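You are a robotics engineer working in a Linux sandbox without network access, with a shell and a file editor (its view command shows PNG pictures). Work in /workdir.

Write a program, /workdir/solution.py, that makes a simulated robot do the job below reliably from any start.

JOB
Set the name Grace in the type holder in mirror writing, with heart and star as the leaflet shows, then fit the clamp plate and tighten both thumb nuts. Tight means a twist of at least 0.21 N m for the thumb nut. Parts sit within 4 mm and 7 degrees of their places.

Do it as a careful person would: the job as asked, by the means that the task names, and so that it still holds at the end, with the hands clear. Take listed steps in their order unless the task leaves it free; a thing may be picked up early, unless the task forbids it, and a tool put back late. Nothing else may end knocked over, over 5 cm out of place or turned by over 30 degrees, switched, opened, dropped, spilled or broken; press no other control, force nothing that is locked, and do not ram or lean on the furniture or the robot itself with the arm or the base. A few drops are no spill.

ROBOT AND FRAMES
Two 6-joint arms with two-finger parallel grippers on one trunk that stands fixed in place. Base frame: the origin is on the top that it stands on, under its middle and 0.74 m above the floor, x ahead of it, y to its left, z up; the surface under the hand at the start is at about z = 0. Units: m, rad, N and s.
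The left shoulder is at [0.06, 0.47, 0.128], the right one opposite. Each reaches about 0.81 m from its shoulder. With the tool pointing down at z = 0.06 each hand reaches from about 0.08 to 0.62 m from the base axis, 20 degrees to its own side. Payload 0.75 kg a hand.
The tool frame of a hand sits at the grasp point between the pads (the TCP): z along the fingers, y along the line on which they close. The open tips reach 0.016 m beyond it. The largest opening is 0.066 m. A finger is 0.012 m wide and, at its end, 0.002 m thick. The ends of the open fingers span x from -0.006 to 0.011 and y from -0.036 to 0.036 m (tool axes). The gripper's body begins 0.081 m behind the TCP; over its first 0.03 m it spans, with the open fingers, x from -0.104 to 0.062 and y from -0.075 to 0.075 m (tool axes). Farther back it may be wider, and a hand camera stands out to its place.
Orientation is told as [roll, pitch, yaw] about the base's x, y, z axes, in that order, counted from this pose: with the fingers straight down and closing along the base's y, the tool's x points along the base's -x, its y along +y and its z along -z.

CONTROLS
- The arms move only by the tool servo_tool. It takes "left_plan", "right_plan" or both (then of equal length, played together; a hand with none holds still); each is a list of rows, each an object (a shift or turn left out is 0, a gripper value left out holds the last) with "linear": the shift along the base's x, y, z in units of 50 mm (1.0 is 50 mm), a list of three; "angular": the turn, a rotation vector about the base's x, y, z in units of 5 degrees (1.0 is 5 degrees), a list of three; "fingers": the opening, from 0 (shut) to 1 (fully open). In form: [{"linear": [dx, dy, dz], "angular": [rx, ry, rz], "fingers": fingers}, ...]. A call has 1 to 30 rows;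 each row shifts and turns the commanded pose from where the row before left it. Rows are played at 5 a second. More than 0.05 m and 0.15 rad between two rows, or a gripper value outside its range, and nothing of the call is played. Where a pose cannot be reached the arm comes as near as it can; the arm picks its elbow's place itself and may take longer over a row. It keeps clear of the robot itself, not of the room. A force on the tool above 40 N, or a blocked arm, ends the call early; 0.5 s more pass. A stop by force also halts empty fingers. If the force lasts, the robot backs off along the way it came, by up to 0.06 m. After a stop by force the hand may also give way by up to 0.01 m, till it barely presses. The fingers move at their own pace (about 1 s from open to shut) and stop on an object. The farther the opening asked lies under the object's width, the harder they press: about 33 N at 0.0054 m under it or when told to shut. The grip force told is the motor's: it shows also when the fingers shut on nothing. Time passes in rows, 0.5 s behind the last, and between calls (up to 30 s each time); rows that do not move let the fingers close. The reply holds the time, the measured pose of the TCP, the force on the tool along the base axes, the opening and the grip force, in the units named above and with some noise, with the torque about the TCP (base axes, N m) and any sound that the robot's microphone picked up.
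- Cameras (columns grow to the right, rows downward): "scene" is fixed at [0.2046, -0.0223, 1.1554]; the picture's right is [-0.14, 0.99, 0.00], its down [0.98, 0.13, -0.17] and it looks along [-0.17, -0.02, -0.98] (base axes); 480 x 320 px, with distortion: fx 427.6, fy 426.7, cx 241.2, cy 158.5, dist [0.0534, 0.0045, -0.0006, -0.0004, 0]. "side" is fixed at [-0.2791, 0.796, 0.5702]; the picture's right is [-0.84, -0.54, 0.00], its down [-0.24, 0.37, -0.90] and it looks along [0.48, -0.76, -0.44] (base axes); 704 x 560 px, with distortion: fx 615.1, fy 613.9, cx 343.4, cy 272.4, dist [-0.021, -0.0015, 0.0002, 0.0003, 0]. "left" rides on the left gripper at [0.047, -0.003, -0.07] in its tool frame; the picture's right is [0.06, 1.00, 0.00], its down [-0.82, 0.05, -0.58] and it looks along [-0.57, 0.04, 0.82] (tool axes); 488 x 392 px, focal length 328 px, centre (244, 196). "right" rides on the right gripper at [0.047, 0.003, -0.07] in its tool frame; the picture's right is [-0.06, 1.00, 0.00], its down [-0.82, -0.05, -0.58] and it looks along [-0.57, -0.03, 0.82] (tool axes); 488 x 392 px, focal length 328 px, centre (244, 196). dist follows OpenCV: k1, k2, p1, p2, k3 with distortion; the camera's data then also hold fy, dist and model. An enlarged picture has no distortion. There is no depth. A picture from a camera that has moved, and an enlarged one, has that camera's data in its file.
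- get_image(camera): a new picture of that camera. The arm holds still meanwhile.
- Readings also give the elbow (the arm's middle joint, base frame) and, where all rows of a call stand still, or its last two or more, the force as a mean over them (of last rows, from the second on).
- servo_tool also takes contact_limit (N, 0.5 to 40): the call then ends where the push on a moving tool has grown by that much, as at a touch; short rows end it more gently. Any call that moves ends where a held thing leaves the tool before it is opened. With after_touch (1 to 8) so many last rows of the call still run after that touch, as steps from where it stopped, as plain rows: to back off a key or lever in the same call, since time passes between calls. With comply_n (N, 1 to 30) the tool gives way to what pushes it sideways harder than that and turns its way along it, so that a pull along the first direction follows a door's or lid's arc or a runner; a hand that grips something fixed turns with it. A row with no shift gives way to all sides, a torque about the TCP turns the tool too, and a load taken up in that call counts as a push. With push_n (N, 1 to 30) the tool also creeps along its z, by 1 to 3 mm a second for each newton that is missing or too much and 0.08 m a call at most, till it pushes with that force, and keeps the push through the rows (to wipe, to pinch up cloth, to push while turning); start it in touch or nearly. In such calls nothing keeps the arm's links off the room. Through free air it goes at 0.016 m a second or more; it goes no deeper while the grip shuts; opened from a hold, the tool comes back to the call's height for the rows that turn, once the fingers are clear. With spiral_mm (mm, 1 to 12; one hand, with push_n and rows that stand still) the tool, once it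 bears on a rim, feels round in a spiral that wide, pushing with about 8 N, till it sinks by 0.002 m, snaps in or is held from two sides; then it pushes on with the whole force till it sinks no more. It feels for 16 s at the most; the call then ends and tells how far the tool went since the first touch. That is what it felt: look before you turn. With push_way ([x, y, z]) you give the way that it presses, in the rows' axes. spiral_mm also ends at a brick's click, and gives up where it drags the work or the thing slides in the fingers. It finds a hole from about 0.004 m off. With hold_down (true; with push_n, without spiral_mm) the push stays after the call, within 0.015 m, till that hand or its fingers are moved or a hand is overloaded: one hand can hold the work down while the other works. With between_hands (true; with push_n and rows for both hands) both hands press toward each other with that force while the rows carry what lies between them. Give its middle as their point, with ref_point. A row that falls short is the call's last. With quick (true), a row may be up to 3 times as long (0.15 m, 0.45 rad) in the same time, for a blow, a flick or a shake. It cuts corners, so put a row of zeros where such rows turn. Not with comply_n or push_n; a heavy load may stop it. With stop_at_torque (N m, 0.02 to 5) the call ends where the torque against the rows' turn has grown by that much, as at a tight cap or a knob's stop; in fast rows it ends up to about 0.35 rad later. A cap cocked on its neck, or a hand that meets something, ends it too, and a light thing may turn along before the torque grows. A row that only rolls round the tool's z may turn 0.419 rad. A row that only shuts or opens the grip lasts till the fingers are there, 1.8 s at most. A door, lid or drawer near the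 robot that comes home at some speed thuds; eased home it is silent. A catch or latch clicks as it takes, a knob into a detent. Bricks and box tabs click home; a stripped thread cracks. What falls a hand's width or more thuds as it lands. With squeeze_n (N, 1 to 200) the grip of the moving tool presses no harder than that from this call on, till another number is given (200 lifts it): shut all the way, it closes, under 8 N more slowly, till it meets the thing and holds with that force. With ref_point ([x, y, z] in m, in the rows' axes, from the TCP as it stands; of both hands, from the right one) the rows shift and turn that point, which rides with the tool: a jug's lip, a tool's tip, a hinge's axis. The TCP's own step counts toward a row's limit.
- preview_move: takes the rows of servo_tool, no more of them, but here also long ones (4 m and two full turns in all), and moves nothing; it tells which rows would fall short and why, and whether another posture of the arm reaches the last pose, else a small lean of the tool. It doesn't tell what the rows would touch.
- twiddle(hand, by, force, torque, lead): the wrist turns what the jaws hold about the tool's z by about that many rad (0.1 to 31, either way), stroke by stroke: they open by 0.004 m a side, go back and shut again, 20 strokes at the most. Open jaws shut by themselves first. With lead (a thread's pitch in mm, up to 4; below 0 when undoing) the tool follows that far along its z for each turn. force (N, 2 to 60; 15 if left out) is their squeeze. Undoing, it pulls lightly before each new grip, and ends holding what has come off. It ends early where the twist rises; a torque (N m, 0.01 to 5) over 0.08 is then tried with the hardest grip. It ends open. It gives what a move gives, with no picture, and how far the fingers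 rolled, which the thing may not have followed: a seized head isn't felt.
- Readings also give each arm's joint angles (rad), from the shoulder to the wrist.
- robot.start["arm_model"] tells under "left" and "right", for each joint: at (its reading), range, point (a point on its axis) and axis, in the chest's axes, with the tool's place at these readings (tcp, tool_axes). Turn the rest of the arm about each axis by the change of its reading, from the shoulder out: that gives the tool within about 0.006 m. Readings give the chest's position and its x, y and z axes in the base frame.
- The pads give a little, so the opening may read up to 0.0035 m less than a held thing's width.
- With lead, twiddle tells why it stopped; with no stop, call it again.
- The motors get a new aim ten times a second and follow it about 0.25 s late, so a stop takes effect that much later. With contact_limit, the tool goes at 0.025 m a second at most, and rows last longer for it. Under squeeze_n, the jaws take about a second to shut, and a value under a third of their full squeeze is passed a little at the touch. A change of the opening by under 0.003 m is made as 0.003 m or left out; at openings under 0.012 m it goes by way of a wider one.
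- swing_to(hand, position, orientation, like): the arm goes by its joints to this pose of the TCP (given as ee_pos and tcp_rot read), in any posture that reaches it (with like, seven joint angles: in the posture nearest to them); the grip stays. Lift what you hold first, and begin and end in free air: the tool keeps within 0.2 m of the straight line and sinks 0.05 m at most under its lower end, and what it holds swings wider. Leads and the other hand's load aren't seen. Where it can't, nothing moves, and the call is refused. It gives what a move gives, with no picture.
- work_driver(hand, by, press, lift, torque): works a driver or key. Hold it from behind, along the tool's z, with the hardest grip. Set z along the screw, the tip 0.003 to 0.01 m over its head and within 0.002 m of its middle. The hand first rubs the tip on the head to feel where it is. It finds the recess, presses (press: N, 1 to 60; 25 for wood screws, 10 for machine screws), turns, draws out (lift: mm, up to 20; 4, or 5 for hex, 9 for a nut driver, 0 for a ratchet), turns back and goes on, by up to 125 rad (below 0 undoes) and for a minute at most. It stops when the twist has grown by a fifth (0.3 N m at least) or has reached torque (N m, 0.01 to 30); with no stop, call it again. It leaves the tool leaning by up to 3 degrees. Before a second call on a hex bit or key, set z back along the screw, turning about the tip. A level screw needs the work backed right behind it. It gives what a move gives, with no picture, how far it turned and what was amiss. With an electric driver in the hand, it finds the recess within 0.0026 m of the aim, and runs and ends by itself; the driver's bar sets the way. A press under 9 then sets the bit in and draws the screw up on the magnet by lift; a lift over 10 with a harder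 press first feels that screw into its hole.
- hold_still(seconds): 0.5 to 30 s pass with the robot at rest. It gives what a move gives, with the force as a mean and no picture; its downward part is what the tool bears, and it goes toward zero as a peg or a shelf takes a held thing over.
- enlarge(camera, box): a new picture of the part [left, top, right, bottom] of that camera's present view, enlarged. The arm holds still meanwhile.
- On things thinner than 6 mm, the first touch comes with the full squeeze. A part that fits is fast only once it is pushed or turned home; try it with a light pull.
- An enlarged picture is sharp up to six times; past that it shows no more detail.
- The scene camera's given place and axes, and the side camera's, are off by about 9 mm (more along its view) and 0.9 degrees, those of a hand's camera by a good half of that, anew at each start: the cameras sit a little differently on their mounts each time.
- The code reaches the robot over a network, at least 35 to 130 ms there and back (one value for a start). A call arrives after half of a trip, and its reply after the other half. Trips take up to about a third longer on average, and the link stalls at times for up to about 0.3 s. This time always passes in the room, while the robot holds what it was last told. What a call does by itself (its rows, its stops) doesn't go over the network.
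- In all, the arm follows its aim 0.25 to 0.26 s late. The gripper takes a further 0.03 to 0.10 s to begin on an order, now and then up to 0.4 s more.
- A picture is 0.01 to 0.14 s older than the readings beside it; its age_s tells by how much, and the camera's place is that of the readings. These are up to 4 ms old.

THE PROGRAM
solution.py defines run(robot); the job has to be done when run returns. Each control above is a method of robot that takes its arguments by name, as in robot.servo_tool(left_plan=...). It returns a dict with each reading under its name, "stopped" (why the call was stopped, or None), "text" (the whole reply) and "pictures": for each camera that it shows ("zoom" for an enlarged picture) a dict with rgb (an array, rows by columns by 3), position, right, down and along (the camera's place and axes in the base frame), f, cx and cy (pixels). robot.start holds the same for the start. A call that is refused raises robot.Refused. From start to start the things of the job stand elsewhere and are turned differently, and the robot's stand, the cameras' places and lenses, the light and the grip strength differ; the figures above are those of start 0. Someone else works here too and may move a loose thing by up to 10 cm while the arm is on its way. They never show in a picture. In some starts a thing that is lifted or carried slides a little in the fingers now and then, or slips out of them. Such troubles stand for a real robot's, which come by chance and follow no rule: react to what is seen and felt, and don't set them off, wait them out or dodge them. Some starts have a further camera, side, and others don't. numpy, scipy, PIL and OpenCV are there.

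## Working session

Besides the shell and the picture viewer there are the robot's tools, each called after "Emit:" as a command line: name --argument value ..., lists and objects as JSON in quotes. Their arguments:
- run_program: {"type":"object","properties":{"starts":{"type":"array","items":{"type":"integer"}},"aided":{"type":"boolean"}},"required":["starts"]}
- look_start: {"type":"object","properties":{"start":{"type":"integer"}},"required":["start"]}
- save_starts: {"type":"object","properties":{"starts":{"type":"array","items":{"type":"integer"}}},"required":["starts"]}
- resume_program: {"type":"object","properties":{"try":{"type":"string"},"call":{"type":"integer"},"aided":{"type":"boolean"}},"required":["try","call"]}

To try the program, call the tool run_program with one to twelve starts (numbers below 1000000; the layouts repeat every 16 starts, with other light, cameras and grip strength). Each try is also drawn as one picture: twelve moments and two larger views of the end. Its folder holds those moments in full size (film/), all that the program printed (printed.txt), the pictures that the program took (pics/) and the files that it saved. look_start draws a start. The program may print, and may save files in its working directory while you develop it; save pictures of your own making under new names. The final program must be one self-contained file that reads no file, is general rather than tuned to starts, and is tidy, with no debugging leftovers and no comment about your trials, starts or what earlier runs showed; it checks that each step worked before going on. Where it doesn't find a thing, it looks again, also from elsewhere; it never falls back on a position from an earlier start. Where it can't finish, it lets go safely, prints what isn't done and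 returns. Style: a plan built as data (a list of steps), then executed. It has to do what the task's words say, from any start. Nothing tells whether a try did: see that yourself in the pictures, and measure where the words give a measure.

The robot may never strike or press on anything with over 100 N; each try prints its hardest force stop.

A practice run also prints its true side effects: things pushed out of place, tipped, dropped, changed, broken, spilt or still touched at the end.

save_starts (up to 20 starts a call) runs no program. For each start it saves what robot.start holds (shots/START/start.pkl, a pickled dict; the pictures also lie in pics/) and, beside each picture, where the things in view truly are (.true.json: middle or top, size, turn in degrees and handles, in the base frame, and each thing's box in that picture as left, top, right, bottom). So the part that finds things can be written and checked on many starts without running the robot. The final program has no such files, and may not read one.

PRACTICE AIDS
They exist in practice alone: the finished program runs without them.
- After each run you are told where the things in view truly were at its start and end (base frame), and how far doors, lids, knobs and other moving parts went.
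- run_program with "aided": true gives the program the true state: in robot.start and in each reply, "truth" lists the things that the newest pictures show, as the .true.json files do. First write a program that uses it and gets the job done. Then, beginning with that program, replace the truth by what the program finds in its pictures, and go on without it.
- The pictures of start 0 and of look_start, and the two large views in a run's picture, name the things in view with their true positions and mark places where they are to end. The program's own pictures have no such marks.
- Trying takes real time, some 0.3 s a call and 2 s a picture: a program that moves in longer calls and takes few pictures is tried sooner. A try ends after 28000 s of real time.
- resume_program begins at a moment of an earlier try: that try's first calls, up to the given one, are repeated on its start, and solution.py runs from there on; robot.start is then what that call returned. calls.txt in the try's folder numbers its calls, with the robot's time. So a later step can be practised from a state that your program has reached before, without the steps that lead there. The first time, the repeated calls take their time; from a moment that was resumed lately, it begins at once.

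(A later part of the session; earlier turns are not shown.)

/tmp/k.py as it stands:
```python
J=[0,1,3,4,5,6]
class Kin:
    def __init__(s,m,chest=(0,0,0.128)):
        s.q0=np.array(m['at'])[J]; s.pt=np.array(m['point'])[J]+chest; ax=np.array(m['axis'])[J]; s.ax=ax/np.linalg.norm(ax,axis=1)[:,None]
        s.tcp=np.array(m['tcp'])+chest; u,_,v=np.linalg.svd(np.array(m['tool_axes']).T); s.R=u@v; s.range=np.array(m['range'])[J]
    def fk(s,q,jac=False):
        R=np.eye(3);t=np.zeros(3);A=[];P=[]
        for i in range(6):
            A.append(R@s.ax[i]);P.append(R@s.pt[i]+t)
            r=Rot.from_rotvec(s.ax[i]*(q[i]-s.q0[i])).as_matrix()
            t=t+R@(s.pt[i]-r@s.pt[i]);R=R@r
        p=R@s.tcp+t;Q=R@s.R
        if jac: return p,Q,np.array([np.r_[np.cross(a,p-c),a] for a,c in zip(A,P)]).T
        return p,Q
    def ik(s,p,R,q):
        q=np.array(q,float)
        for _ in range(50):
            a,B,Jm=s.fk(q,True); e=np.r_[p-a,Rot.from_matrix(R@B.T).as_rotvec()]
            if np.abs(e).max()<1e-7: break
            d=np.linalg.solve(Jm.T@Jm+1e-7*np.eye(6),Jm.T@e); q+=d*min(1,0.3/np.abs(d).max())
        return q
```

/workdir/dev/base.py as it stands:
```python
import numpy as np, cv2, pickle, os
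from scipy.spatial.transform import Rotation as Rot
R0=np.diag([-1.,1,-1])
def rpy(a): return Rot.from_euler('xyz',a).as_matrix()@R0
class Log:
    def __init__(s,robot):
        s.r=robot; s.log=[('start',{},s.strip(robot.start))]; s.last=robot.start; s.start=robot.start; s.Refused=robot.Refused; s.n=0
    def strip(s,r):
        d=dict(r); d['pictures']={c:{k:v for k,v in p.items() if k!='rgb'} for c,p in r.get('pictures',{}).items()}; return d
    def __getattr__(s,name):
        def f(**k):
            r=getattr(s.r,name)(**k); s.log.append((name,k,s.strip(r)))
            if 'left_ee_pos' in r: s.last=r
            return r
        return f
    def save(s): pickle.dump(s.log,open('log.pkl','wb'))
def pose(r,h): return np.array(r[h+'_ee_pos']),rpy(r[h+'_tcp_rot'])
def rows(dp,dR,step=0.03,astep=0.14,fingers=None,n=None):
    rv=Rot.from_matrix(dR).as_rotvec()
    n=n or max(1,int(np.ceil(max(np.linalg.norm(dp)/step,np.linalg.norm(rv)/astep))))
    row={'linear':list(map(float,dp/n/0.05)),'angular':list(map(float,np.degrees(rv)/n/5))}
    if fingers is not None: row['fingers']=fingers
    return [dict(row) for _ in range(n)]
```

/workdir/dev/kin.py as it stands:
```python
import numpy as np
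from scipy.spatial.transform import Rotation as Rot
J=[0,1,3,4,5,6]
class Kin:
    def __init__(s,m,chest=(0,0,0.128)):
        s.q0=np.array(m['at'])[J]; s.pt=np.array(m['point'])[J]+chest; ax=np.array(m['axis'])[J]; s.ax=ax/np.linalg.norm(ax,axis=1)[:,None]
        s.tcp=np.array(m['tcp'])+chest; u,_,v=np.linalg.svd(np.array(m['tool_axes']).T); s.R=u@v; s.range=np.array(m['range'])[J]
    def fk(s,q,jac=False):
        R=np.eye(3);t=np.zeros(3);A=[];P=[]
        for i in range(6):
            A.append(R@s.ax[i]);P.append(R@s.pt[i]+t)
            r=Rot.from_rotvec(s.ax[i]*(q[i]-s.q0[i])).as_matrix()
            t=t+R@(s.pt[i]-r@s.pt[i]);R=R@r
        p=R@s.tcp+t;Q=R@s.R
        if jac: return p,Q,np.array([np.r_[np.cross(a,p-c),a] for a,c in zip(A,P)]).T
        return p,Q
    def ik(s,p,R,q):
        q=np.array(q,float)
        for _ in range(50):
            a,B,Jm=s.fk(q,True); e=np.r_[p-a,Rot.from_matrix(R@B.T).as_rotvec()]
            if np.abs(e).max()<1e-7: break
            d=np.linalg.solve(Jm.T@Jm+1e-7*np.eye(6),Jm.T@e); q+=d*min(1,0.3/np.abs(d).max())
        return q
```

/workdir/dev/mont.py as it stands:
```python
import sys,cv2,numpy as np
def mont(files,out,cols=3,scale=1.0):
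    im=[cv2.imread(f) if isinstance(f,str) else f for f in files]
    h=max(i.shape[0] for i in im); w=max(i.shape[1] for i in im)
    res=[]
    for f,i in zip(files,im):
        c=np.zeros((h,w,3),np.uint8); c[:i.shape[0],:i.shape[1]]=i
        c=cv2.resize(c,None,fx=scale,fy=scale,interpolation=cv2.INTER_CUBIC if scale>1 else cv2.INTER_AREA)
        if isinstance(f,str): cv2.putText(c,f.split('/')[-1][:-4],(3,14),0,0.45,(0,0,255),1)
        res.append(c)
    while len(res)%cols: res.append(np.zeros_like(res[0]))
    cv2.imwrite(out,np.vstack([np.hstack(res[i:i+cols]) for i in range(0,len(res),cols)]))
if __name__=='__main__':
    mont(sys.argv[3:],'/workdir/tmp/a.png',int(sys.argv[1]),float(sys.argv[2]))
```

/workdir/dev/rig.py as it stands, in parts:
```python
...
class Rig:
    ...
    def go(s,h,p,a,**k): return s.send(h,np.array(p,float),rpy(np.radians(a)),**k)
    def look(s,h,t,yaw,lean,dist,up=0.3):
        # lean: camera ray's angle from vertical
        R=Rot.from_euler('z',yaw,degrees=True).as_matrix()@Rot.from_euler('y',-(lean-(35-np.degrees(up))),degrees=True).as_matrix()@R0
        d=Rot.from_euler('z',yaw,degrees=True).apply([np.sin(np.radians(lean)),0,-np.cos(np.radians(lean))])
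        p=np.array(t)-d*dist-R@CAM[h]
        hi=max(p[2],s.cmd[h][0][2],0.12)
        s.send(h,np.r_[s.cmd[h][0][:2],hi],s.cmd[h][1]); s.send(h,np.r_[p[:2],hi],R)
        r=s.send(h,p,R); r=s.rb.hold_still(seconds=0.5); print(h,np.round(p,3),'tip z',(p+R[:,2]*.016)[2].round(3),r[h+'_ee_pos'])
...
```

```bash
cd /workdir
cat > dev/vis0.py <<'E'
import numpy as np, cv2, json, glob, pickle
from scipy.spatial.transform import Rotation as Rot
from scipy.optimize import least_squares
def T_(R=np.eye(3),t=(0,0,0)):
    T=np.eye(4);T[:3,:3]=R;T[:3,3]=t;return T
def inv(T): return T_(T[:3,:3].T,-T[:3,:3].T@T[:3,3])
def ex(v): return T_(Rot.from_rotvec(v[3:]).as_matrix(),v[:3])
def lg(T): return np.r_[T[:3,3],Rot.from_matrix(T[:3,:3]).as_rotvec()]
def ap(T,P): return np.asarray(P)@T[:3,:3].T+T[:3,3]
class V:
    def __init__(s,f):
        j=json.load(open(f[:-4]+'.json')); s.bgr=cv2.imread(f); s.name=f
        s.f,s.c=j['f'],np.array([j['cx'],j['cy']])-0.5
        u,_,v=np.linalg.svd(np.array([j['right'],j['down'],j['along']]).T); s.T=T_(u@v,j['position'])
        s.im=cv2.GaussianBlur(s.bgr[:,:,::-1].astype(np.float32),(0,0),0.7)
    def pr(s,P): return P[...,:2]/P[...,2:]*s.f+s.c
def find_edges(v,uv,n,r,pol=None):
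    s=np.arange(-r-1,r+1.01,0.5); t=np.stack([-n[:,1],n[:,0]],1); pr=0
    for k in(-1.5,0,1.5):
        q=(uv[:,None]+n[:,None]*s[None,:,None]+k*t[:,None]).astype(np.float32)
        pr=pr+cv2.remap(v.im,q[...,0],q[...,1],cv2.INTER_LINEAR,borderMode=cv2.BORDER_REPLICATE)/3
    g=pr[:,2:]-pr[:,:-2]; s=s[1:-1]
    m=np.linalg.norm(g,axis=2) if pol is None else np.maximum(0,g.sum(2)*pol[:,None])
    i=np.clip((m*np.exp(-.5*(s/r)**2)).argmax(1),1,len(s)-2); a=np.arange(len(i))
    l,c,h=m[a,i-1],m[a,i],m[a,i+1]
    ok=(c>=l)&(c>=h)
    d=s[i]+0.5*np.clip(0.5*(l-h)/np.minimum(l-2*c+h,-1e-6),-1,1)
    return d,c*ok
def seg(a,b,n=20):
    a,b=np.array(a,float),np.array(b,float); k=(np.arange(n)+.5)/n
    return a+(b-a)*k[:,None],np.tile((b-a)/np.linalg.norm(b-a),(n,1))
def rect(x,y,z,nx=20,ny=10):
    return [seg((-x,-y,z),(x,-y,z),nx),seg((x,-y,z),(x,y,z),ny),seg((x,y,z),(-x,y,z),nx),seg((-x,y,z),(-x,-y,z),ny)]
def circ(c,r,n=24):
    a=np.arange(n)*2*np.pi/n; return np.array(c)+r*np.c_[np.cos(a),np.sin(a),0*a],np.c_[-np.sin(a),np.cos(a),0*a]
E
python3 - <<'E'
import cv2,sys
sys.path.insert(0,'/workdir/dev')
from mont import mont
d='/workdir/runs/005_start14/pics/'
ims=[]
for f in ['007_zoom','014_zoom','021_zoom','041_zoom']:
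    im=cv2.resize(cv2.imread(d+f+'.png'),None,fx=1.5,fy=1.5,interpolation=cv2.INTER_CUBIC); ims.append(im)
mont(ims,'/workdir/tmp/a.png',2)
E
ls runs/005_start14/pics | grep png | tr '\n' ' '
```

```text
000_left.png 000_right.png 000_scene.png 000_side.png 006_right.png 007_zoom.png 013_right.png 014_zoom.png 020_right.png 021_zoom.png 027_right.png 028_zoom.png 034_right.png 035_zoom.png 040_right.png 041_zoom.png 047_right.png 048_zoom.png 054_right.png 055_zoom.png 061_right.png 062_zoom.png 068_right.png 069_zoom.png 076_left.png 077_zoom.png 083_left.png 084_zoom.png 
```

```bash
cd /workdir; cat > dev/g1.py <<'E'
import sys;sys.path.insert(0,'dev')
from vis0 import *; from mont import mont
np.set_printoptions(precision=2,suppress=True,linewidth=200)
d='runs/005_start14/pics/'
names=['W','Ls','Ws','D','Xs','Hs']; g=np.array([.048,.131,.027,.007,.096,.02]); L=.231
def pt(g,k,sx,sy):
    W,Ls,Ws,D,Xs,Hs=g
    return {'b':(sx*L/2,sy*W/2,0),'s':(sx*Ls/2,sy*Ws/2,0),'f':(sx*Ls/2,sy*Ws/2,-D),'t':(sx*Xs,0,Hs),'u':(sx*Xs,0,0)}[k]
C={'007_zoom':[('b',-1,1,145,376),('b',-1,-1,401,364),('s',-1,1,165,72),('s',-1,-1,349,62),('t',-1,0,264,313)],
'014_zoom':[('b',-1,-1,393,8),('b',-1,1,360,183),('s',-1,-1,81,77),('s',-1,1,111,171),('f',-1,1,100,139),('t',-1,0,284,192),('u',-1,0,279,115)],
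'021_zoom':[('b',-1,-1,407,228),('b',-1,1,216,296),('s',-1,-1,232,84),('s',-1,1,107,147),('f',-1,1,107,115),('t',-1,0,267,288),('u',-1,0,265,224)],
'035_zoom':[('b',1,1,69,287),('s',1,-1,362,34),('s',1,1,359,216),('t',1,0,138,176)],
'041_zoom':[('b',1,1,190,256),('b',1,-1,0,148),('s',1,1,327,86),('t',1,0,152,228),('u',1,0,151,160)]}
TH=T_(Rot.from_euler('z',-90,degrees=True).as_matrix(),(.3,-.2005,.022))
Vs={k:V(d+k+'.png') for k in C}
def res(x):
    g=x[:6];r=[(g[0]-.048)*1e5]
    for i,k in enumerate(C):
        v=Vs[k];T=inv(v.T@ex(x[6+6*i:12+6*i]))@TH
        r+=list((v.pr(ap(T,[pt(g,*c[:3]) for c in C[k]]))-[c[3:] for c in C[k]]).ravel())+list(x[6+6*i:12+6*i]*[30,30,30,5,5,5])
    return np.array(r)
s=least_squares(res,np.r_[g,np.zeros(30)],x_scale=1e-3);print(dict(zip(names,(s.x[:6]*1e3).round(2))),np.abs(s.fun).max())
for i,k in enumerate(C): print(k,s.x[6+6*i:9+6*i]*1e3,np.degrees(s.x[9+6*i:12+6*i]))
ims=[]
for i,k in enumerate(C):
    g=s.x[:6];v=V(d+'%03d_right.png'%(int(k[:3])-1));T=inv(v.T@ex(s.x[6+6*i:12+6*i]))@TH;im=v.bgr.copy()
    for P,_ in rect(L/2,g[0]/2,0)+rect(g[1]/2,g[2]/2,0):
        for u in v.pr(ap(T,P)): cv2.circle(im,tuple(np.round(u).astype(int)),1,(0,0,255),-1)
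    ims.append(im)
mont(ims+[d+'027_right.png'],'tmp/a.png',3)
pickle.dump(s.x,open('tmp/g1.pkl','wb'))
E
python3 dev/g1.py
```

```text
{'W': np.float64(48.0), 'Ls': np.float64(127.47), 'Ws': np.float64(27.81), 'D': np.float64(7.86), 'Xs': np.float64(97.92), 'Hs': np.float64(16.48)} 7.257895222254177
007_zoom [ 6.98  4.33 10.93] [ 2.57 -2.9  -1.67]
014_zoom [ 7.88 -2.4   5.44] [-2.18  2.12  1.09]
021_zoom [10.27 -0.53  6.88] [ 0.83 -0.73 -2.28]
035_zoom [ 1.47 -3.52 10.57] [-2.54 -0.35 -0.02]
041_zoom [13.09  3.38  4.32] [-0.62  0.19 -0.1 ]
```

View /workdir/tmp/a.png

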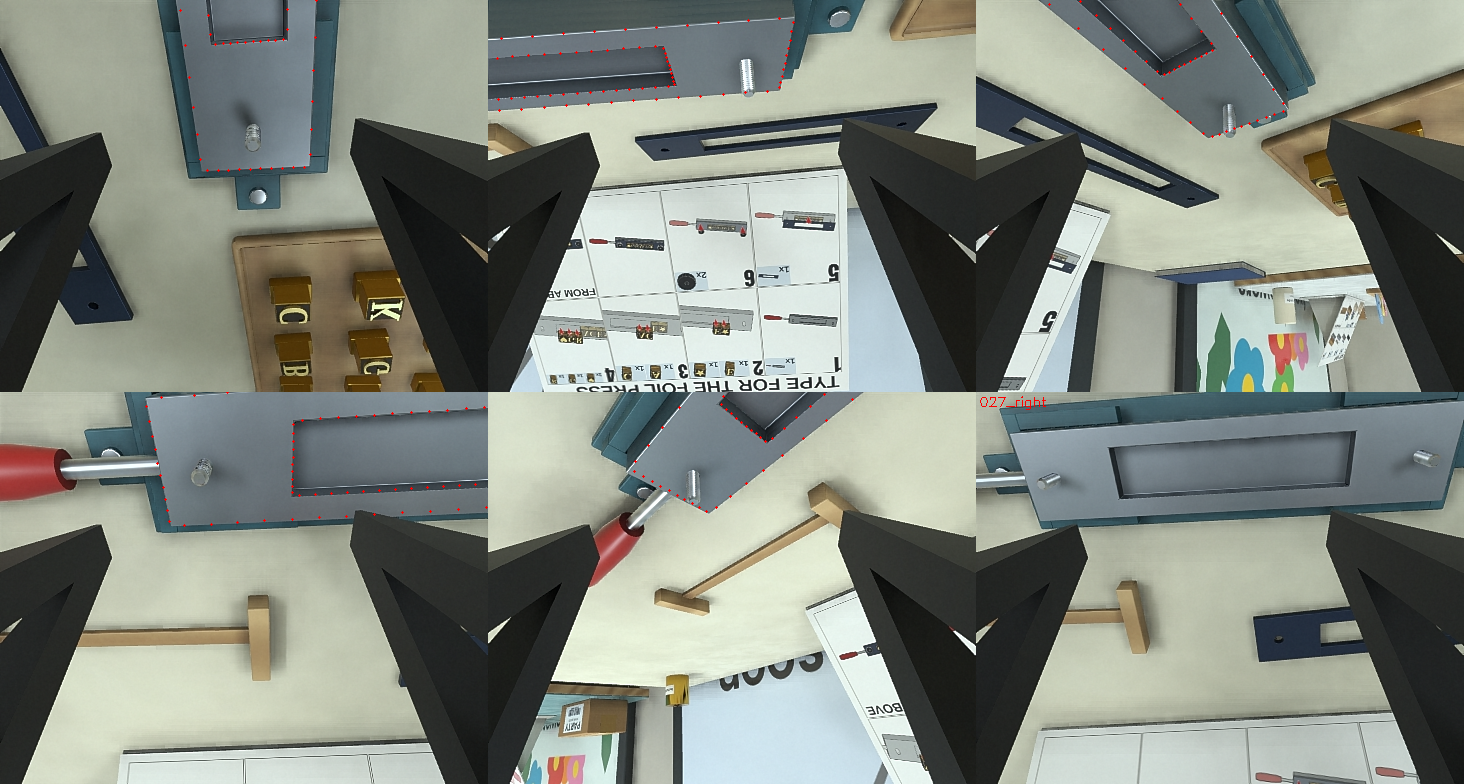

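```bash
cd /workdir; cat > dev/g2.py <<'E'
import sys;sys.path.insert(0,'dev')
from vis0 import *; from mont import mont
np.set_printoptions(precision=2,suppress=True,linewidth=200)
def bundle(model,g,names,groups,T0,x0,free,radii=(8,5,3,2,2),out='tmp/a.png',show=None,scale=1,cols=3):
    # groups: list of list of V sharing a pose ; model(g,cam)->P,Tn
    g=np.array(g,float); x0=np.array(x0,float).reshape(-1,6); fi=[names.index(n) for n in free]
    for r in radii:
        M=[]
        for i,G in enumerate(groups):
            for v in G:
                T=inv(v.T@ex(x0[i]))@T0[i]; cam=inv(T)[:3,3]; P,Tn=model(g,cam); Pc=ap(T,P); uv=v.pr(Pc); t=v.pr(Pc+1e-4*Tn@T[:3,:3].T)-uv; t/=np.linalg.norm(t,axis=1)[:,None]+1e-12; n=np.c_[t[:,1],-t[:,0]]
                h,w=v.im.shape[:2]; ok=np.where((uv[:,0]>3)&(uv[:,0]<w-4)&(uv[:,1]>3)&(uv[:,1]<h-4)&(Pc[:,2]>0.01))[0]
                if not len(ok): continue
                dd,m=find_edges(v,uv[ok],n[ok],r); k=m>5
                M.append((i,v,cam,ok[k],(uv[ok]+n[ok]*dd[:,None])[k],n[ok][k]))
        def res(x):
            gg=g.copy();gg[fi]=x[:len(fi)];X=x[len(fi):].reshape(-1,6);o=[(X*[10,10,10,2,2,2]).ravel()]
            for i,v,cam,ok,q,n in M:
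                T=inv(v.T@ex(X[i]))@T0[i]; o.append(((v.pr(ap(T,model(gg,cam)[0][ok]))-q)*n).sum(1))
            return np.concatenate(o)
        s=least_squares(res,np.r_[g[fi],x0.ravel()],x_scale=1e-3,loss='cauchy',f_scale=max(.4,r/5),max_nfev=12)
        g[fi]=s.x[:len(fi)];x0=s.x[len(fi):].reshape(-1,6)
        print(r,' '.join(f'{n}={a*1e3:.2f}' for n,a in zip(names,g)),'med',np.median(np.abs(s.fun)).round(2))
    for x in x0: print(x[:3]*1e3,np.degrees(x[3:]))
    ims=[]
    for i,v,cam,ok,q,n in M:
        if show and not any(k in v.name for k in show): continue
        im=cv2.resize(v.bgr,None,fx=scale,fy=scale,interpolation=cv2.INTER_CUBIC);T=inv(v.T@ex(x0[i]))@T0[i]
        for u in v.pr(ap(T,model(g,cam)[0])):
            if np.abs(u).max()<3000: cv2.circle(im,tuple(np.round(((u+.5)*scale-.5)*16).astype(int)),12,(0,0,255),-1,cv2.LINE_AA,4)
        ims.append(im)
    mont(ims,out,cols); return g,x0
def cat(L): return np.vstack([a for a,b in L]),np.vstack([b for a,b in L])
def cyl(c,r,z0,z1,cam,n=6):
    d=cam[:2]-c;D=np.linalg.norm(d);a=np.arctan2(d[1],d[0]);b=np.arccos(min(1,r/D))
    return [seg((*(c+r*np.array([np.cos(a+s*b),np.sin(a+s*b)])),z0),(*(c+r*np.array([np.cos(a+s*b),np.sin(a+s*b)])),z1),n) for s in(-1,1)]
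if __name__=='__main__':
    d='runs/005_start14/pics/'
    x=pickle.load(open('tmp/g1.pkl','rb'))
    names=['L','W','Ls','Ws','D','Xs','Hs','rs','rt']; g=[.231,*x[:6],.0028,.002]
    def model(g,cam):
        L,W,Ls,Ws,D,Xs,Hs,rs,rt=g
        E=rect(L/2,W/2,0,80,20)+rect(Ls/2,Ws/2,0,50,16)
        fl=rect(Ls/2,Ws/2,-D,40,12)
        for e,vis in zip(fl,[cam[1]>.03,cam[0]<.04,cam[1]<-.03,cam[0]>-.04]):
            if vis:E.append(e)
        for s in(-1,1): E+=cyl(np.array([s*Xs,0]),rs,0.002,0.014,cam)+[circ((s*Xs,0,Hs),rt,12)]
        return cat(E)
    ks=[7,14,21,35,41,28]
    G=[[V(d+'%03d_zoom.png'%k),V(d+'%03d_right.png'%(k-1))] for k in ks]
    TH=T_(Rot.from_euler('z',-90,degrees=True).as_matrix(),(.3,-.2005,.022))
    v=G[-1][1]
    P=np.array([(.0637,-.0139,0),(.0637,.0139,0),(-.0637,-.0139,0),(-.0637,.0139,0),(.1155,-.024,0),(.1155,.024,0)]);U=np.array([(134,56),(144,106),(380,38),(375,94),(35,41),(72,129)])
    s=least_squares(lambda x:np.r_[(v.pr(ap(inv(v.T@ex(x))@TH,P))-U).ravel(),x*20],np.zeros(6));print(s.fun)
    bundle(model,g,names,G,[TH]*6,np.r_[x[6:],s.x],names[1:],show=['zoom'])
E
python3 dev/g2.py
```

```text
[-0.55 -0.29  1.95  0.82  1.18 -0.7  -1.34  0.16  1.31  1.46 -2.89 -1.53  0.29 -0.25  0.25 -1.87 -1.65 -0.33]
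8 L=231.00 W=48.09 Ls=128.66 Ws=27.81 D=7.98 Xs=98.00 Hs=16.13 rs=2.87 rt=2.27 med 0.5
5 L=231.00 W=48.01 Ls=128.17 Ws=27.52 D=7.94 Xs=97.58 Hs=16.27 rs=2.96 rt=2.09 med 0.29
3 L=231.00 W=48.21 Ls=127.62 Ws=27.53 D=7.88 Xs=97.45 Hs=16.42 rs=3.01 rt=2.02 med 0.22
2 L=231.00 W=48.46 Ls=127.19 Ws=27.60 D=7.84 Xs=97.42 Hs=16.46 rs=3.05 rt=2.00 med 0.17
2 L=231.00 W=48.56 Ls=126.97 Ws=27.63 D=7.85 Xs=97.36 Hs=16.50 rs=3.06 rt=2.00 med 0.15
[4.58 0.79 9.34] [ 1.09 -1.95 -0.85]
[ 9.22 -1.08  4.17] [-1.89  1.53  0.73]
[ 7.47 -2.53  8.02] [ 0.34 -0.01 -1.45]
[ 6.41 -1.52 10.5 ] [-1.68 -1.99 -1.14]
[ 9.11 -2.67  5.62] [-2.34  1.31  1.45]
[  9.   -10.82  13.79] [-4.77 -3.02 -0.54]
```

View /workdir/tmp/a.png

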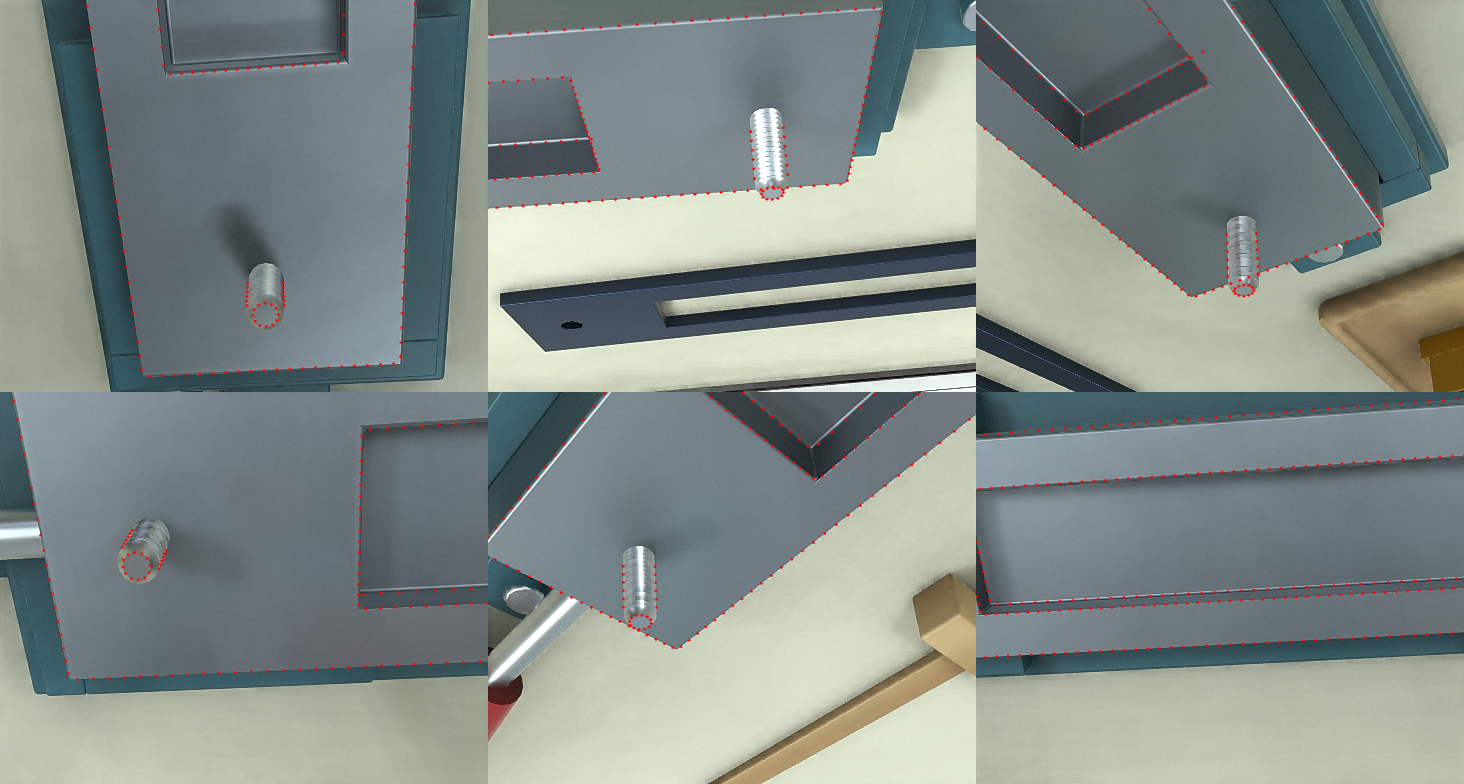

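```bash
cd /workdir; sed -i 's/E=rect(L\/2,W\/2,0,80,20)+rect/E=rect(L\/2,W\/2,0,80,20)[(1 if cam[2]>.17 else 0):]+rect/' dev/g2.py; sed -i 's/radii=(8,5,3,2,2)/radii=(8,5,3,2,2,2,2)/' dev/g2.py; python3 dev/g2.py | tail -8
cat > dev/g3.py <<'E'
import sys;sys.path.insert(0,'dev')
from g2 import *
d='runs/005_start14/pics/'
names=['L','W','Lw','Ww','t','Xs','r']; g=[.231,.044,.128,.022,.005,.0975,.0038]
def model(g,cam):
    L,W,Lw,Ww,t,Xs,r=g; E=[]
    for a,b,vis in zip(rect(L/2,W/2,0,80,20),rect(L/2,W/2,-t,80,20),[cam[1]<-.022,cam[0]>.115,cam[1]>.022,cam[0]<-.115]): E.append(b if vis else a)
    for a,b,vis in zip(rect(Lw/2,Ww/2,0,50,14),rect(Lw/2,Ww/2,-t,50,14),[cam[1]>-.011,cam[0]<.064,cam[1]<.011,cam[0]>-.064]): E.append(b if vis else a)
    for s in(-1,1):
        if np.hypot(cam[0]-s*Xs,cam[1])<.08:
            P,T=circ((s*Xs,0,0),r,32); P[:,2]=np.where(((P-[s*Xs,0,0])[:,:2]*(cam-P)[:,:2]).sum(1)<0,-t,0); E.append((P,T))
    return cat(E)
TP=T_(Rot.from_euler('z',95,degrees=True).as_matrix(),(.427,-.072,.005))
G=[[V(d+'062_zoom.png'),V(d+'061_right.png')],[V(d+'014_zoom.png'),V(d+'013_right.png')]]
X=[]
for v,P,U in [(G[0][0],[(-.1155,-.022,0),(-.064,-.011,0),(-.064,.011,0),(-.0975,0,0)],[(46,146),(259,235),(314,151),(163,109)]),
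  (G[1][0],[(-.1155,-.022,0),(-.1155,.022,0),(-.064,-.011,0),(-.064,.011,0),(-.0975,0,0)],[(59,351),(13,305),(179,327),(165,302),(84,325)])]:
    s=least_squares(lambda x:np.r_[(v.pr(ap(inv(v.T@ex(x))@TP,P))-U).ravel(),x*40],np.zeros(6));print(s.fun);X.append(s.x)
bundle(model,g,names,G,[TP]*2,X,names[1:],cols=2)
E
python3 dev/g3.py
```

```text
2 L=231.00 W=48.54 Ls=126.89 Ws=27.63 D=7.84 Xs=97.34 Hs=16.52 rs=3.06 rt=2.00 med 0.13
2 L=231.00 W=48.54 Ls=126.92 Ws=27.62 D=7.84 Xs=97.35 Hs=16.50 rs=3.05 rt=2.00 med 0.13
[4.49 0.79 9.36] [ 1.11 -1.93 -0.8 ]
[ 9.21 -1.01  4.11] [-1.87  1.53  0.73]
[ 7.36 -2.57  8.03] [ 0.33  0.03 -1.43]
[ 8.83 -3.79 10.54] [-2.56 -2.98 -1.32]
[ 9.23 -2.66  5.61] [-2.33  1.28  1.42]
[  6.03 -10.9   13.72] [-4.8  -2.23 -0.34]
[-0.52  0.71  0.47 -2.24  0.18  2.33 -0.11 -0.89  0.03  0.36  0.21  1.07 -0.81  0.5 ]
[ 0.    0.45  0.02 -0.25 -0.25 -0.    0.18  0.16  0.04 -0.31  0.79  0.26 -0.1  -0.89 -0.16  0.43]
8 L=231.00 W=43.38 Lw=129.80 Ww=22.55 t=4.58 Xs=97.57 r=3.77 med 0.12
5 L=231.00 W=43.36 Lw=130.04 Ww=22.62 t=4.61 Xs=97.60 r=3.78 med 0.1
3 L=231.00 W=43.32 Lw=130.06 Ww=22.58 t=4.60 Xs=97.59 r=3.74 med 0.08
2 L=231.00 W=43.27 Lw=130.07 Ww=22.46 t=4.58 Xs=97.60 r=3.64 med 0.08
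2 L=231.00 W=43.28 Lw=130.08 Ww=22.47 t=4.58 Xs=97.56 r=3.63 med 0.08
2 L=231.00 W=43.24 Lw=130.06 Ww=22.41 t=4.57 Xs=97.57 r=3.62 med 0.08
2 L=231.00 W=43.27 Lw=130.06 Ww=22.44 t=4.57 Xs=97.58 r=3.64 med 0.08
[ 4.67  7.69 10.95] [ 1.9  -2.41  0.08]
[13.61  2.87  4.26] [-1.84  0.71  0.75]
```

View /workdir/tmp/a.png

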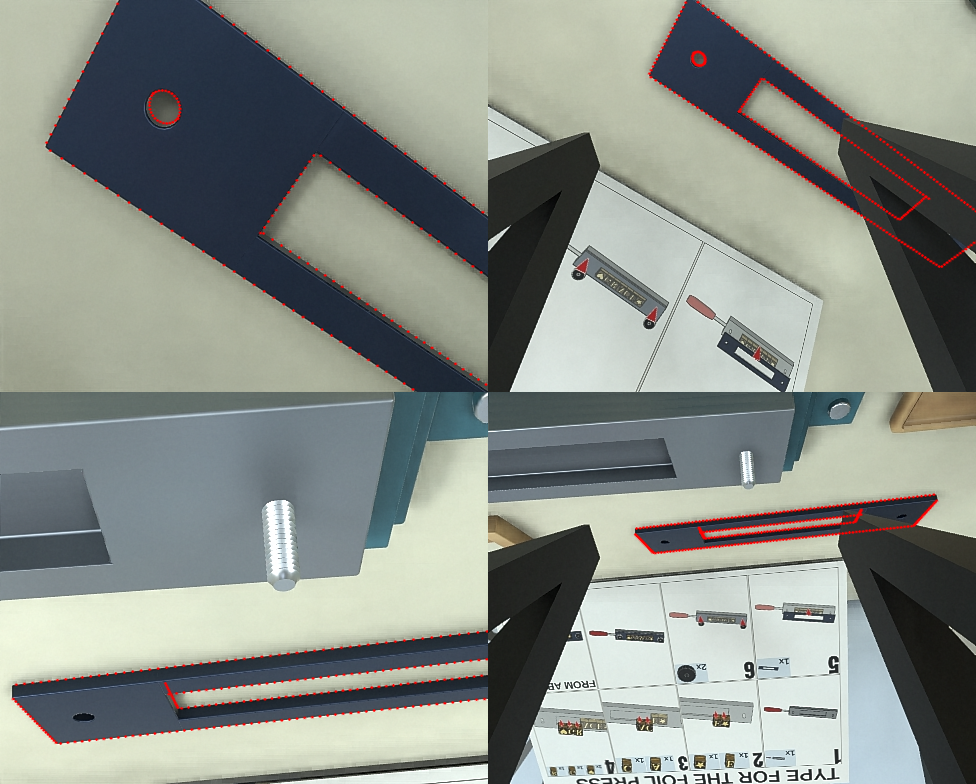

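```bash
cd /workdir
cat > dev/e3.py <<'E'
def run(robot):
    g=Rig(robot)
    g.go('right',[.3,-.4,.2],[0,0,0])
    T={t['name']:t for t in robot.start['truth']}
    for n,t in T.items():
        if not n.endswith(' type'): continue
        c=np.array(t['centre'])+[0,0,.01]
        print(n,c)
        g.look('left',c,-60,8,.135,up=.33); g.rb.get_image(camera='left'); g.rb.enlarge(camera='left',box=[163,15,325,145])
    for n,yaw in (('star type',-90),('letter r type',0),('letter a type',-130)):
        c=np.array(T[n]['centre'])
        g.look('left',c,yaw,50,.15,up=.33); g.rb.get_image(camera='left'); g.rb.enlarge(camera='left',box=[163,15,325,145])
    g.go('left',[.25,.3,.15],[0,0,0])
    g.go('left',[.15,.27,.1],[0,0,0])
    for f in(1,.7,.45,.3,0):
        g.go('left',[.15,.27,.1],[0,0,0],fingers=f); r=g.rb.hold_still(seconds=1); print(r['left_gripper_width']);g.rb.get_image(camera='left'); g.rb.enlarge(camera='left',box=[100,70,390,303])
    g.rb.save()
E
cat dev/base.py /tmp/k.py dev/rig.py dev/e3.py > solution.py
```

```text
(no output)
```

Emit:
run_program --starts '[14]' --aided true

```text
start 14: the program ran to its end; ended at 79 s after 95 calls; force stops 0; side effects: none; picture: runs/006_start14/film.png
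truly, at the start (base frame, m): star type middle [0.179, 0.005, 0.017], turned -88.0 degrees; letter e type middle [0.226, 0.118, 0.017], turned -91.0 degrees; letter c type middle [0.283, 0.01, 0.017], turned -88.0 degrees; letter a type middle [0.278, 0.12, 0.017], turned -91.0 degrees; letter r type middle [0.174, 0.115, 0.017], turned -91.0 degrees; letter g type middle [0.228, 0.063, 0.017], turned -85.0 degrees; heart type middle [0.176, 0.06, 0.017], turned -85.0 degrees; clamp plate middle [0.427, -0.072, 0.003], turned 95.0 degrees; thumb nut middle [0.122, -0.114, 0.008], turned -29.0 degrees; thumb nut middle [0.132, -0.359, 0.008], turned 171.0 degrees; type holder middle [0.3, -0.263, 0.024], turned -90.0 degrees; letter b type middle [0.28, 0.065, 0.017], turned -85.0 degrees; type case middle [0.228, 0.063, 0.004], turned -88.0 degrees; letter k type middle [0.231, 0.008, 0.017], turned -88.0 degrees; plate rest middle [0.41, -0.37, 0.007], turned -90.0 degrees; leaflet middle [0.627, -0.191, 0.133], turned -86.0 degrees
truly, at the end (base frame, m): star type middle [0.179, 0.005, 0.017], turned -88.0 degrees; letter e type middle [0.226, 0.118, 0.017], turned -91.0 degrees; letter c type middle [0.283, 0.01, 0.017], turned -88.0 degrees; letter a type middle [0.278, 0.12, 0.017], turned -91.0 degrees; letter r type middle [0.174, 0.115, 0.017], turned -91.0 degrees; letter g type middle [0.228, 0.063, 0.017], turned -85.0 degrees; heart type middle [0.176, 0.06, 0.017], turned -85.0 degrees; clamp plate middle [0.427, -0.072, 0.003], turned 95.0 degrees; thumb nut middle [0.122, -0.114, 0.008], turned -29.0 degrees; thumb nut middle [0.132, -0.359, 0.008], turned 171.0 degrees; plate rest middle [0.41, -0.37, 0.007], turned -90.0 degrees; type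 case middle [0.228, 0.063, 0.004], turned -88.0 degrees; type holder middle [0.3, -0.263, 0.024], turned -90.0 degrees; letter b type middle [0.28, 0.065, 0.017], turned -85.0 degrees; letter k type middle [0.231, 0.008, 0.017], turned -88.0 degrees; leaflet middle [0.627, -0.191, 0.133], turned -86.0 degrees
star type [0.179 0.005 0.027]
left [ 0.191 -0.009  0.085] tip z 0.069 [0.1902, -0.0068, 0.0797]
letter e type [0.226 0.118 0.027]
left [0.238 0.104 0.085] tip z 0.069 [0.236, 0.104, 0.0928]
letter c type [0.283 0.01  0.027]
left [ 0.295 -0.004  0.085] tip z 0.069 [0.2912, -0.0027, 0.0856]
letter a type [0.278 0.12  0.027]
left [0.29  0.106 0.085] tip z 0.069 [0.2873, 0.1063, 0.0916]
letter r type [0.174 0.115 0.027]
left [0.186 0.101 0.085] tip z 0.069 [0.1856, 0.1028, 0.0931]
letter g type [0.228 0.063 0.027]
left [0.24  0.049 0.085] tip z 0.069 [0.2382, 0.0497, 0.0924]
heart type [0.176 0.06  0.027]
left [0.188 0.046 0.085] tip z 0.069 [0.1881, 0.049, 0.0856]
letter b type [0.28  0.065 0.027]
left [0.292 0.051 0.085] tip z 0.069 [0.2893, 0.0518, 0.0918]
letter k type [0.231 0.008 0.027]
left [ 0.243 -0.006  0.085] tip z 0.069 [0.2434, -0.0054, 0.092]
left [0.182 0.042 0.082] tip z 0.068 [0.1794, 0.0431, 0.0907]
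left [0.137 0.118 0.082] tip z 0.068 [0.1366, 0.1181, 0.0906]
left [0.304 0.146 0.082] tip z 0.068 [0.3027, 0.1463, 0.0898]
0.0659
0.046
0.03
0.0199
0.0
```

```bash
cd /workdir; d=$(ls -d runs/* | tail -1); echo $d; python3 dev/mont.py 4 0.75 $(ls $d/pics/*zoom.png | head -12) $(ls $d/pics/*left.png | tail -5 | head -4)
```

```text
runs/006_start14
```

View /workdir/tmp/a.png

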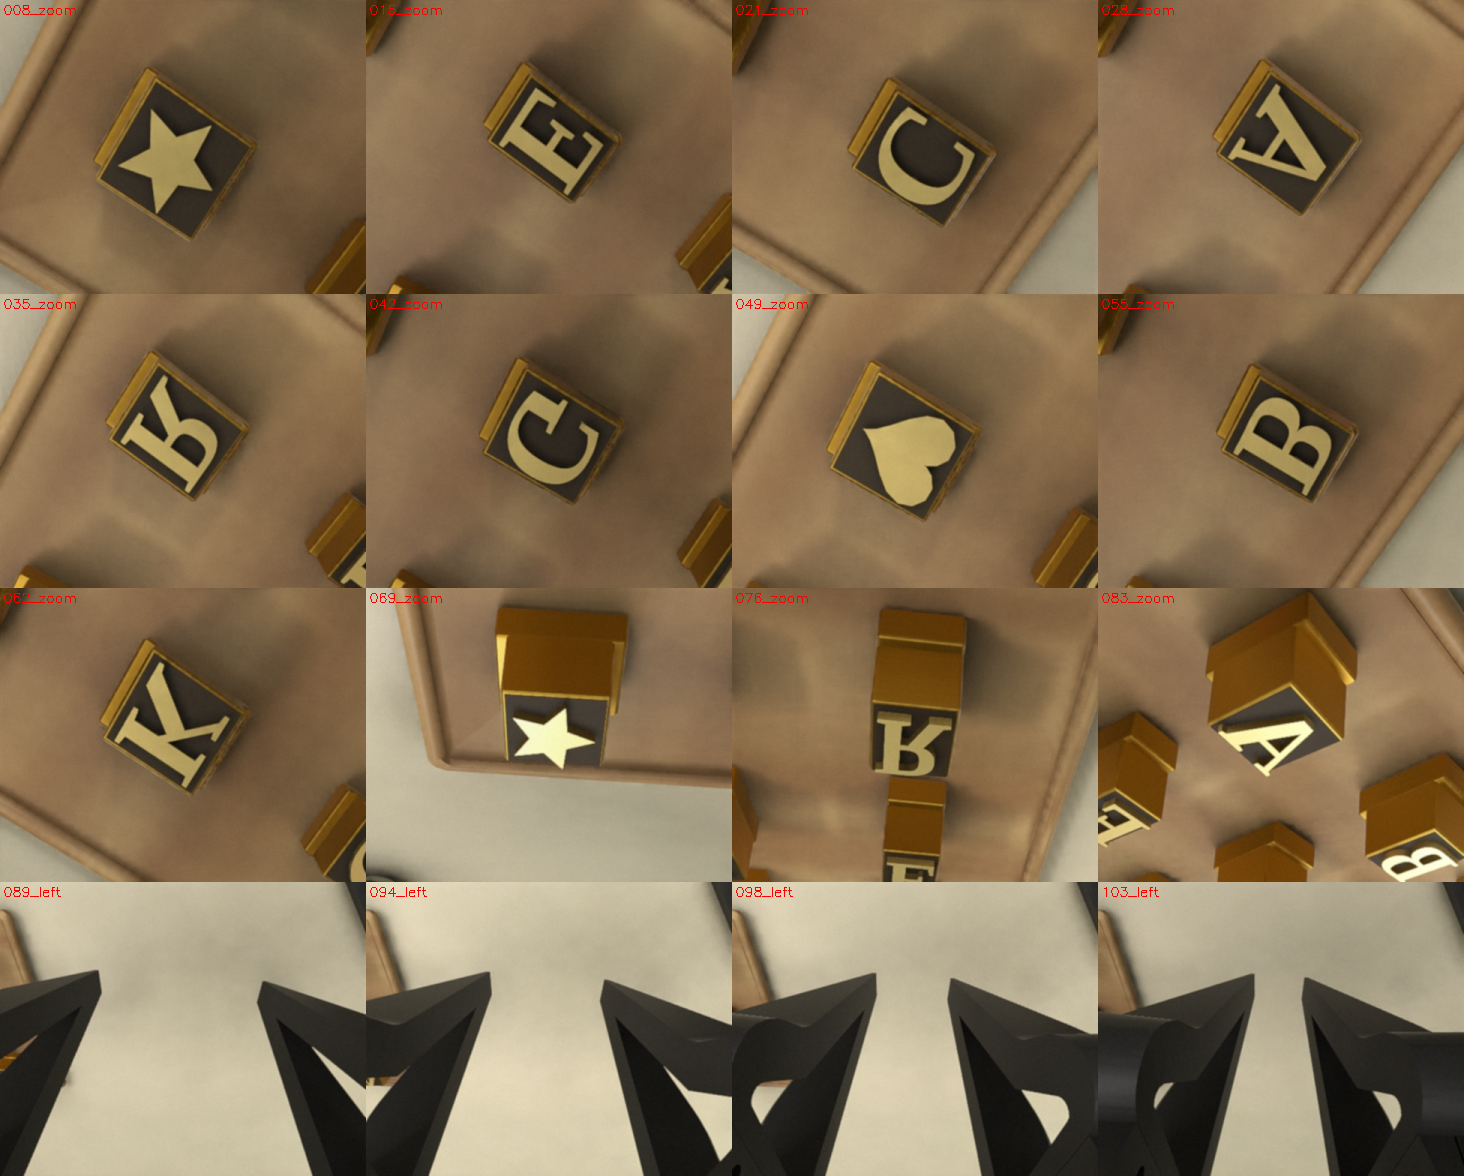

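```bash
cd /workdir; cat > dev/g4.py <<'E'
import sys;sys.path.insert(0,'dev')
from g2 import *
d='runs/006_start14/pics/'
names=['Lf','Hf','Lt','Hb','ws','wr','wa']; g=np.array([.026,.008,.02,.021,.02,.017,.019])
def Tt(x,y,a): return T_(Rot.from_euler('z',a,degrees=True).as_matrix(),(x,y,.005))
C={69:((366,588),4,Tt(.179,.005,-88),[('b',-1,-1,497,607),('b',-1,1,628,614),('f',-1,-1,495,634),('f',-1,1,627,641),('t',-1,-1,502,690),('t',-1,1,610,697),('t',1,-1,506,762),('t',1,1,601,767)]),
76:((732,588),5,Tt(.174,.115,-91),[('b',1,-1,883,607),('b',-1,-1,966,614),('f',1,-1,879,635),('f',-1,-1,965,643),('t',1,-1,872,701),('t',-1,-1,961,709),('t',-1,1,948,778)]),
83:((1098,588),6,Tt(.278,.12,-91),[('b',-1,1,1310,592),('t',-1,1,1293,683),('b',-1,-1,1210,645),('f',-1,-1,1206,670),('t',-1,-1,1209,726),('b',1,1,1356,655),('f',1,1,1356,680),('t',1,1,1346,740)])}
Vs={k:V(d+'%03d_zoom.png'%k) for k in C}
def pt(g,w,k,sx,sy): return (sx*w/2,sy*(g[2] if k=='t' else g[0])/2,{'b':0,'f':g[1],'t':g[3]}[k])
def res(x):
    g=x[:7];r=[(g[0]-.026)*1e5]
    for i,(k,(o,wi,T0,L)) in enumerate(C.items()):
        v=Vs[k];X=x[7+6*i:13+6*i];T=inv(v.T@ex(X))@T0
        r+=list((v.pr(ap(T,[pt(g,g[wi],*c[:3]) for c in L]))-(np.array([c[3:] for c in L])-o)/.75).ravel())+list(X*[30,30,30,10,10,10])
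    return np.array(r)
s=least_squares(res,np.r_[g,np.zeros(18)],x_scale=1e-3);print(s.x[:7]*1e3,np.abs(s.fun).max())
def tmodel(w,Lf,Hf,Lt,Hb,cam):
    E=rect(w/2,Lt/2,Hb,16,16); sx=np.sign(cam[0])*(abs(cam[0])>.015); sy=np.sign(cam[1])*(abs(cam[1])>.02)
    if sx: 
        E+=[seg((sx*w/2,-Lf/2,0),(sx*w/2,Lf/2,0))]
        for s in(-1,1): E+=[seg((sx*w/2,s*Lf/2,0),(sx*w/2,s*Lf/2,Hf),8),seg((sx*w/2,s*Lt/2,Hf),(sx*w/2,s*Lt/2,Hb),12),seg((sx*w/2,s*Lt/2,Hf),(sx*w/2,s*Lf/2,Hf),4)]
    if sy:
        E+=[seg((-w/2,sy*Lf/2,0),(w/2,sy*Lf/2,0)),seg((-w/2,sy*Lf/2,Hf),(w/2,sy*Lf/2,Hf))]
        for s in(-1,1): E+=[seg((s*w/2,sy*Lf/2,0),(s*w/2,sy*Lf/2,Hf),8),seg((s*w/2,sy*Lt/2,Hf),(s*w/2,sy*Lt/2,Hb),12)]
    if sx and not sy:
        for s in(-1,1): E+=[seg((-w/2,s*Lf/2,Hf),(w/2,s*Lf/2,Hf))]
    return cat(E)
def model(g,cam):
    w=g[6] if (cam[0]<-.03 and cam[1]>.03) else g[4] if cam[0]<-.03 else g[5]
    return tmodel(w,*g[:4],cam)
bundle(model,s.x[:7],names,[[Vs[k]] for k in C],[c[2] for c in C.values()],s.x[7:],names[1:],radii=(4,3,3,3),scale=1)
E
python3 dev/g4.py
```

```text
[26.    7.18 20.95 21.63 20.47 16.92 19.05] 3.794092773825753
4 Lf=26.00 Hf=7.20 Lt=20.82 Hb=21.45 ws=21.02 wr=16.75 wa=18.34 med 0.32
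3 Lf=26.00 Hf=7.17 Lt=20.84 Hb=21.43 ws=21.01 wr=16.65 wa=18.17 med 0.24
3 Lf=26.00 Hf=7.16 Lt=20.75 Hb=21.39 ws=21.12 wr=16.55 wa=18.13 med 0.23
3 Lf=26.00 Hf=7.16 Lt=20.66 Hb=21.39 ws=21.12 wr=16.57 wa=18.11 med 0.23
[-1.37  9.15 -9.57] [ 0.77  0.91 -0.5 ]
[ 2.23  6.79 -8.47] [ 1.04 -0.57 -1.78]
[ -0.7    2.76 -11.57] [-1.03  0.88 -0.33]
```

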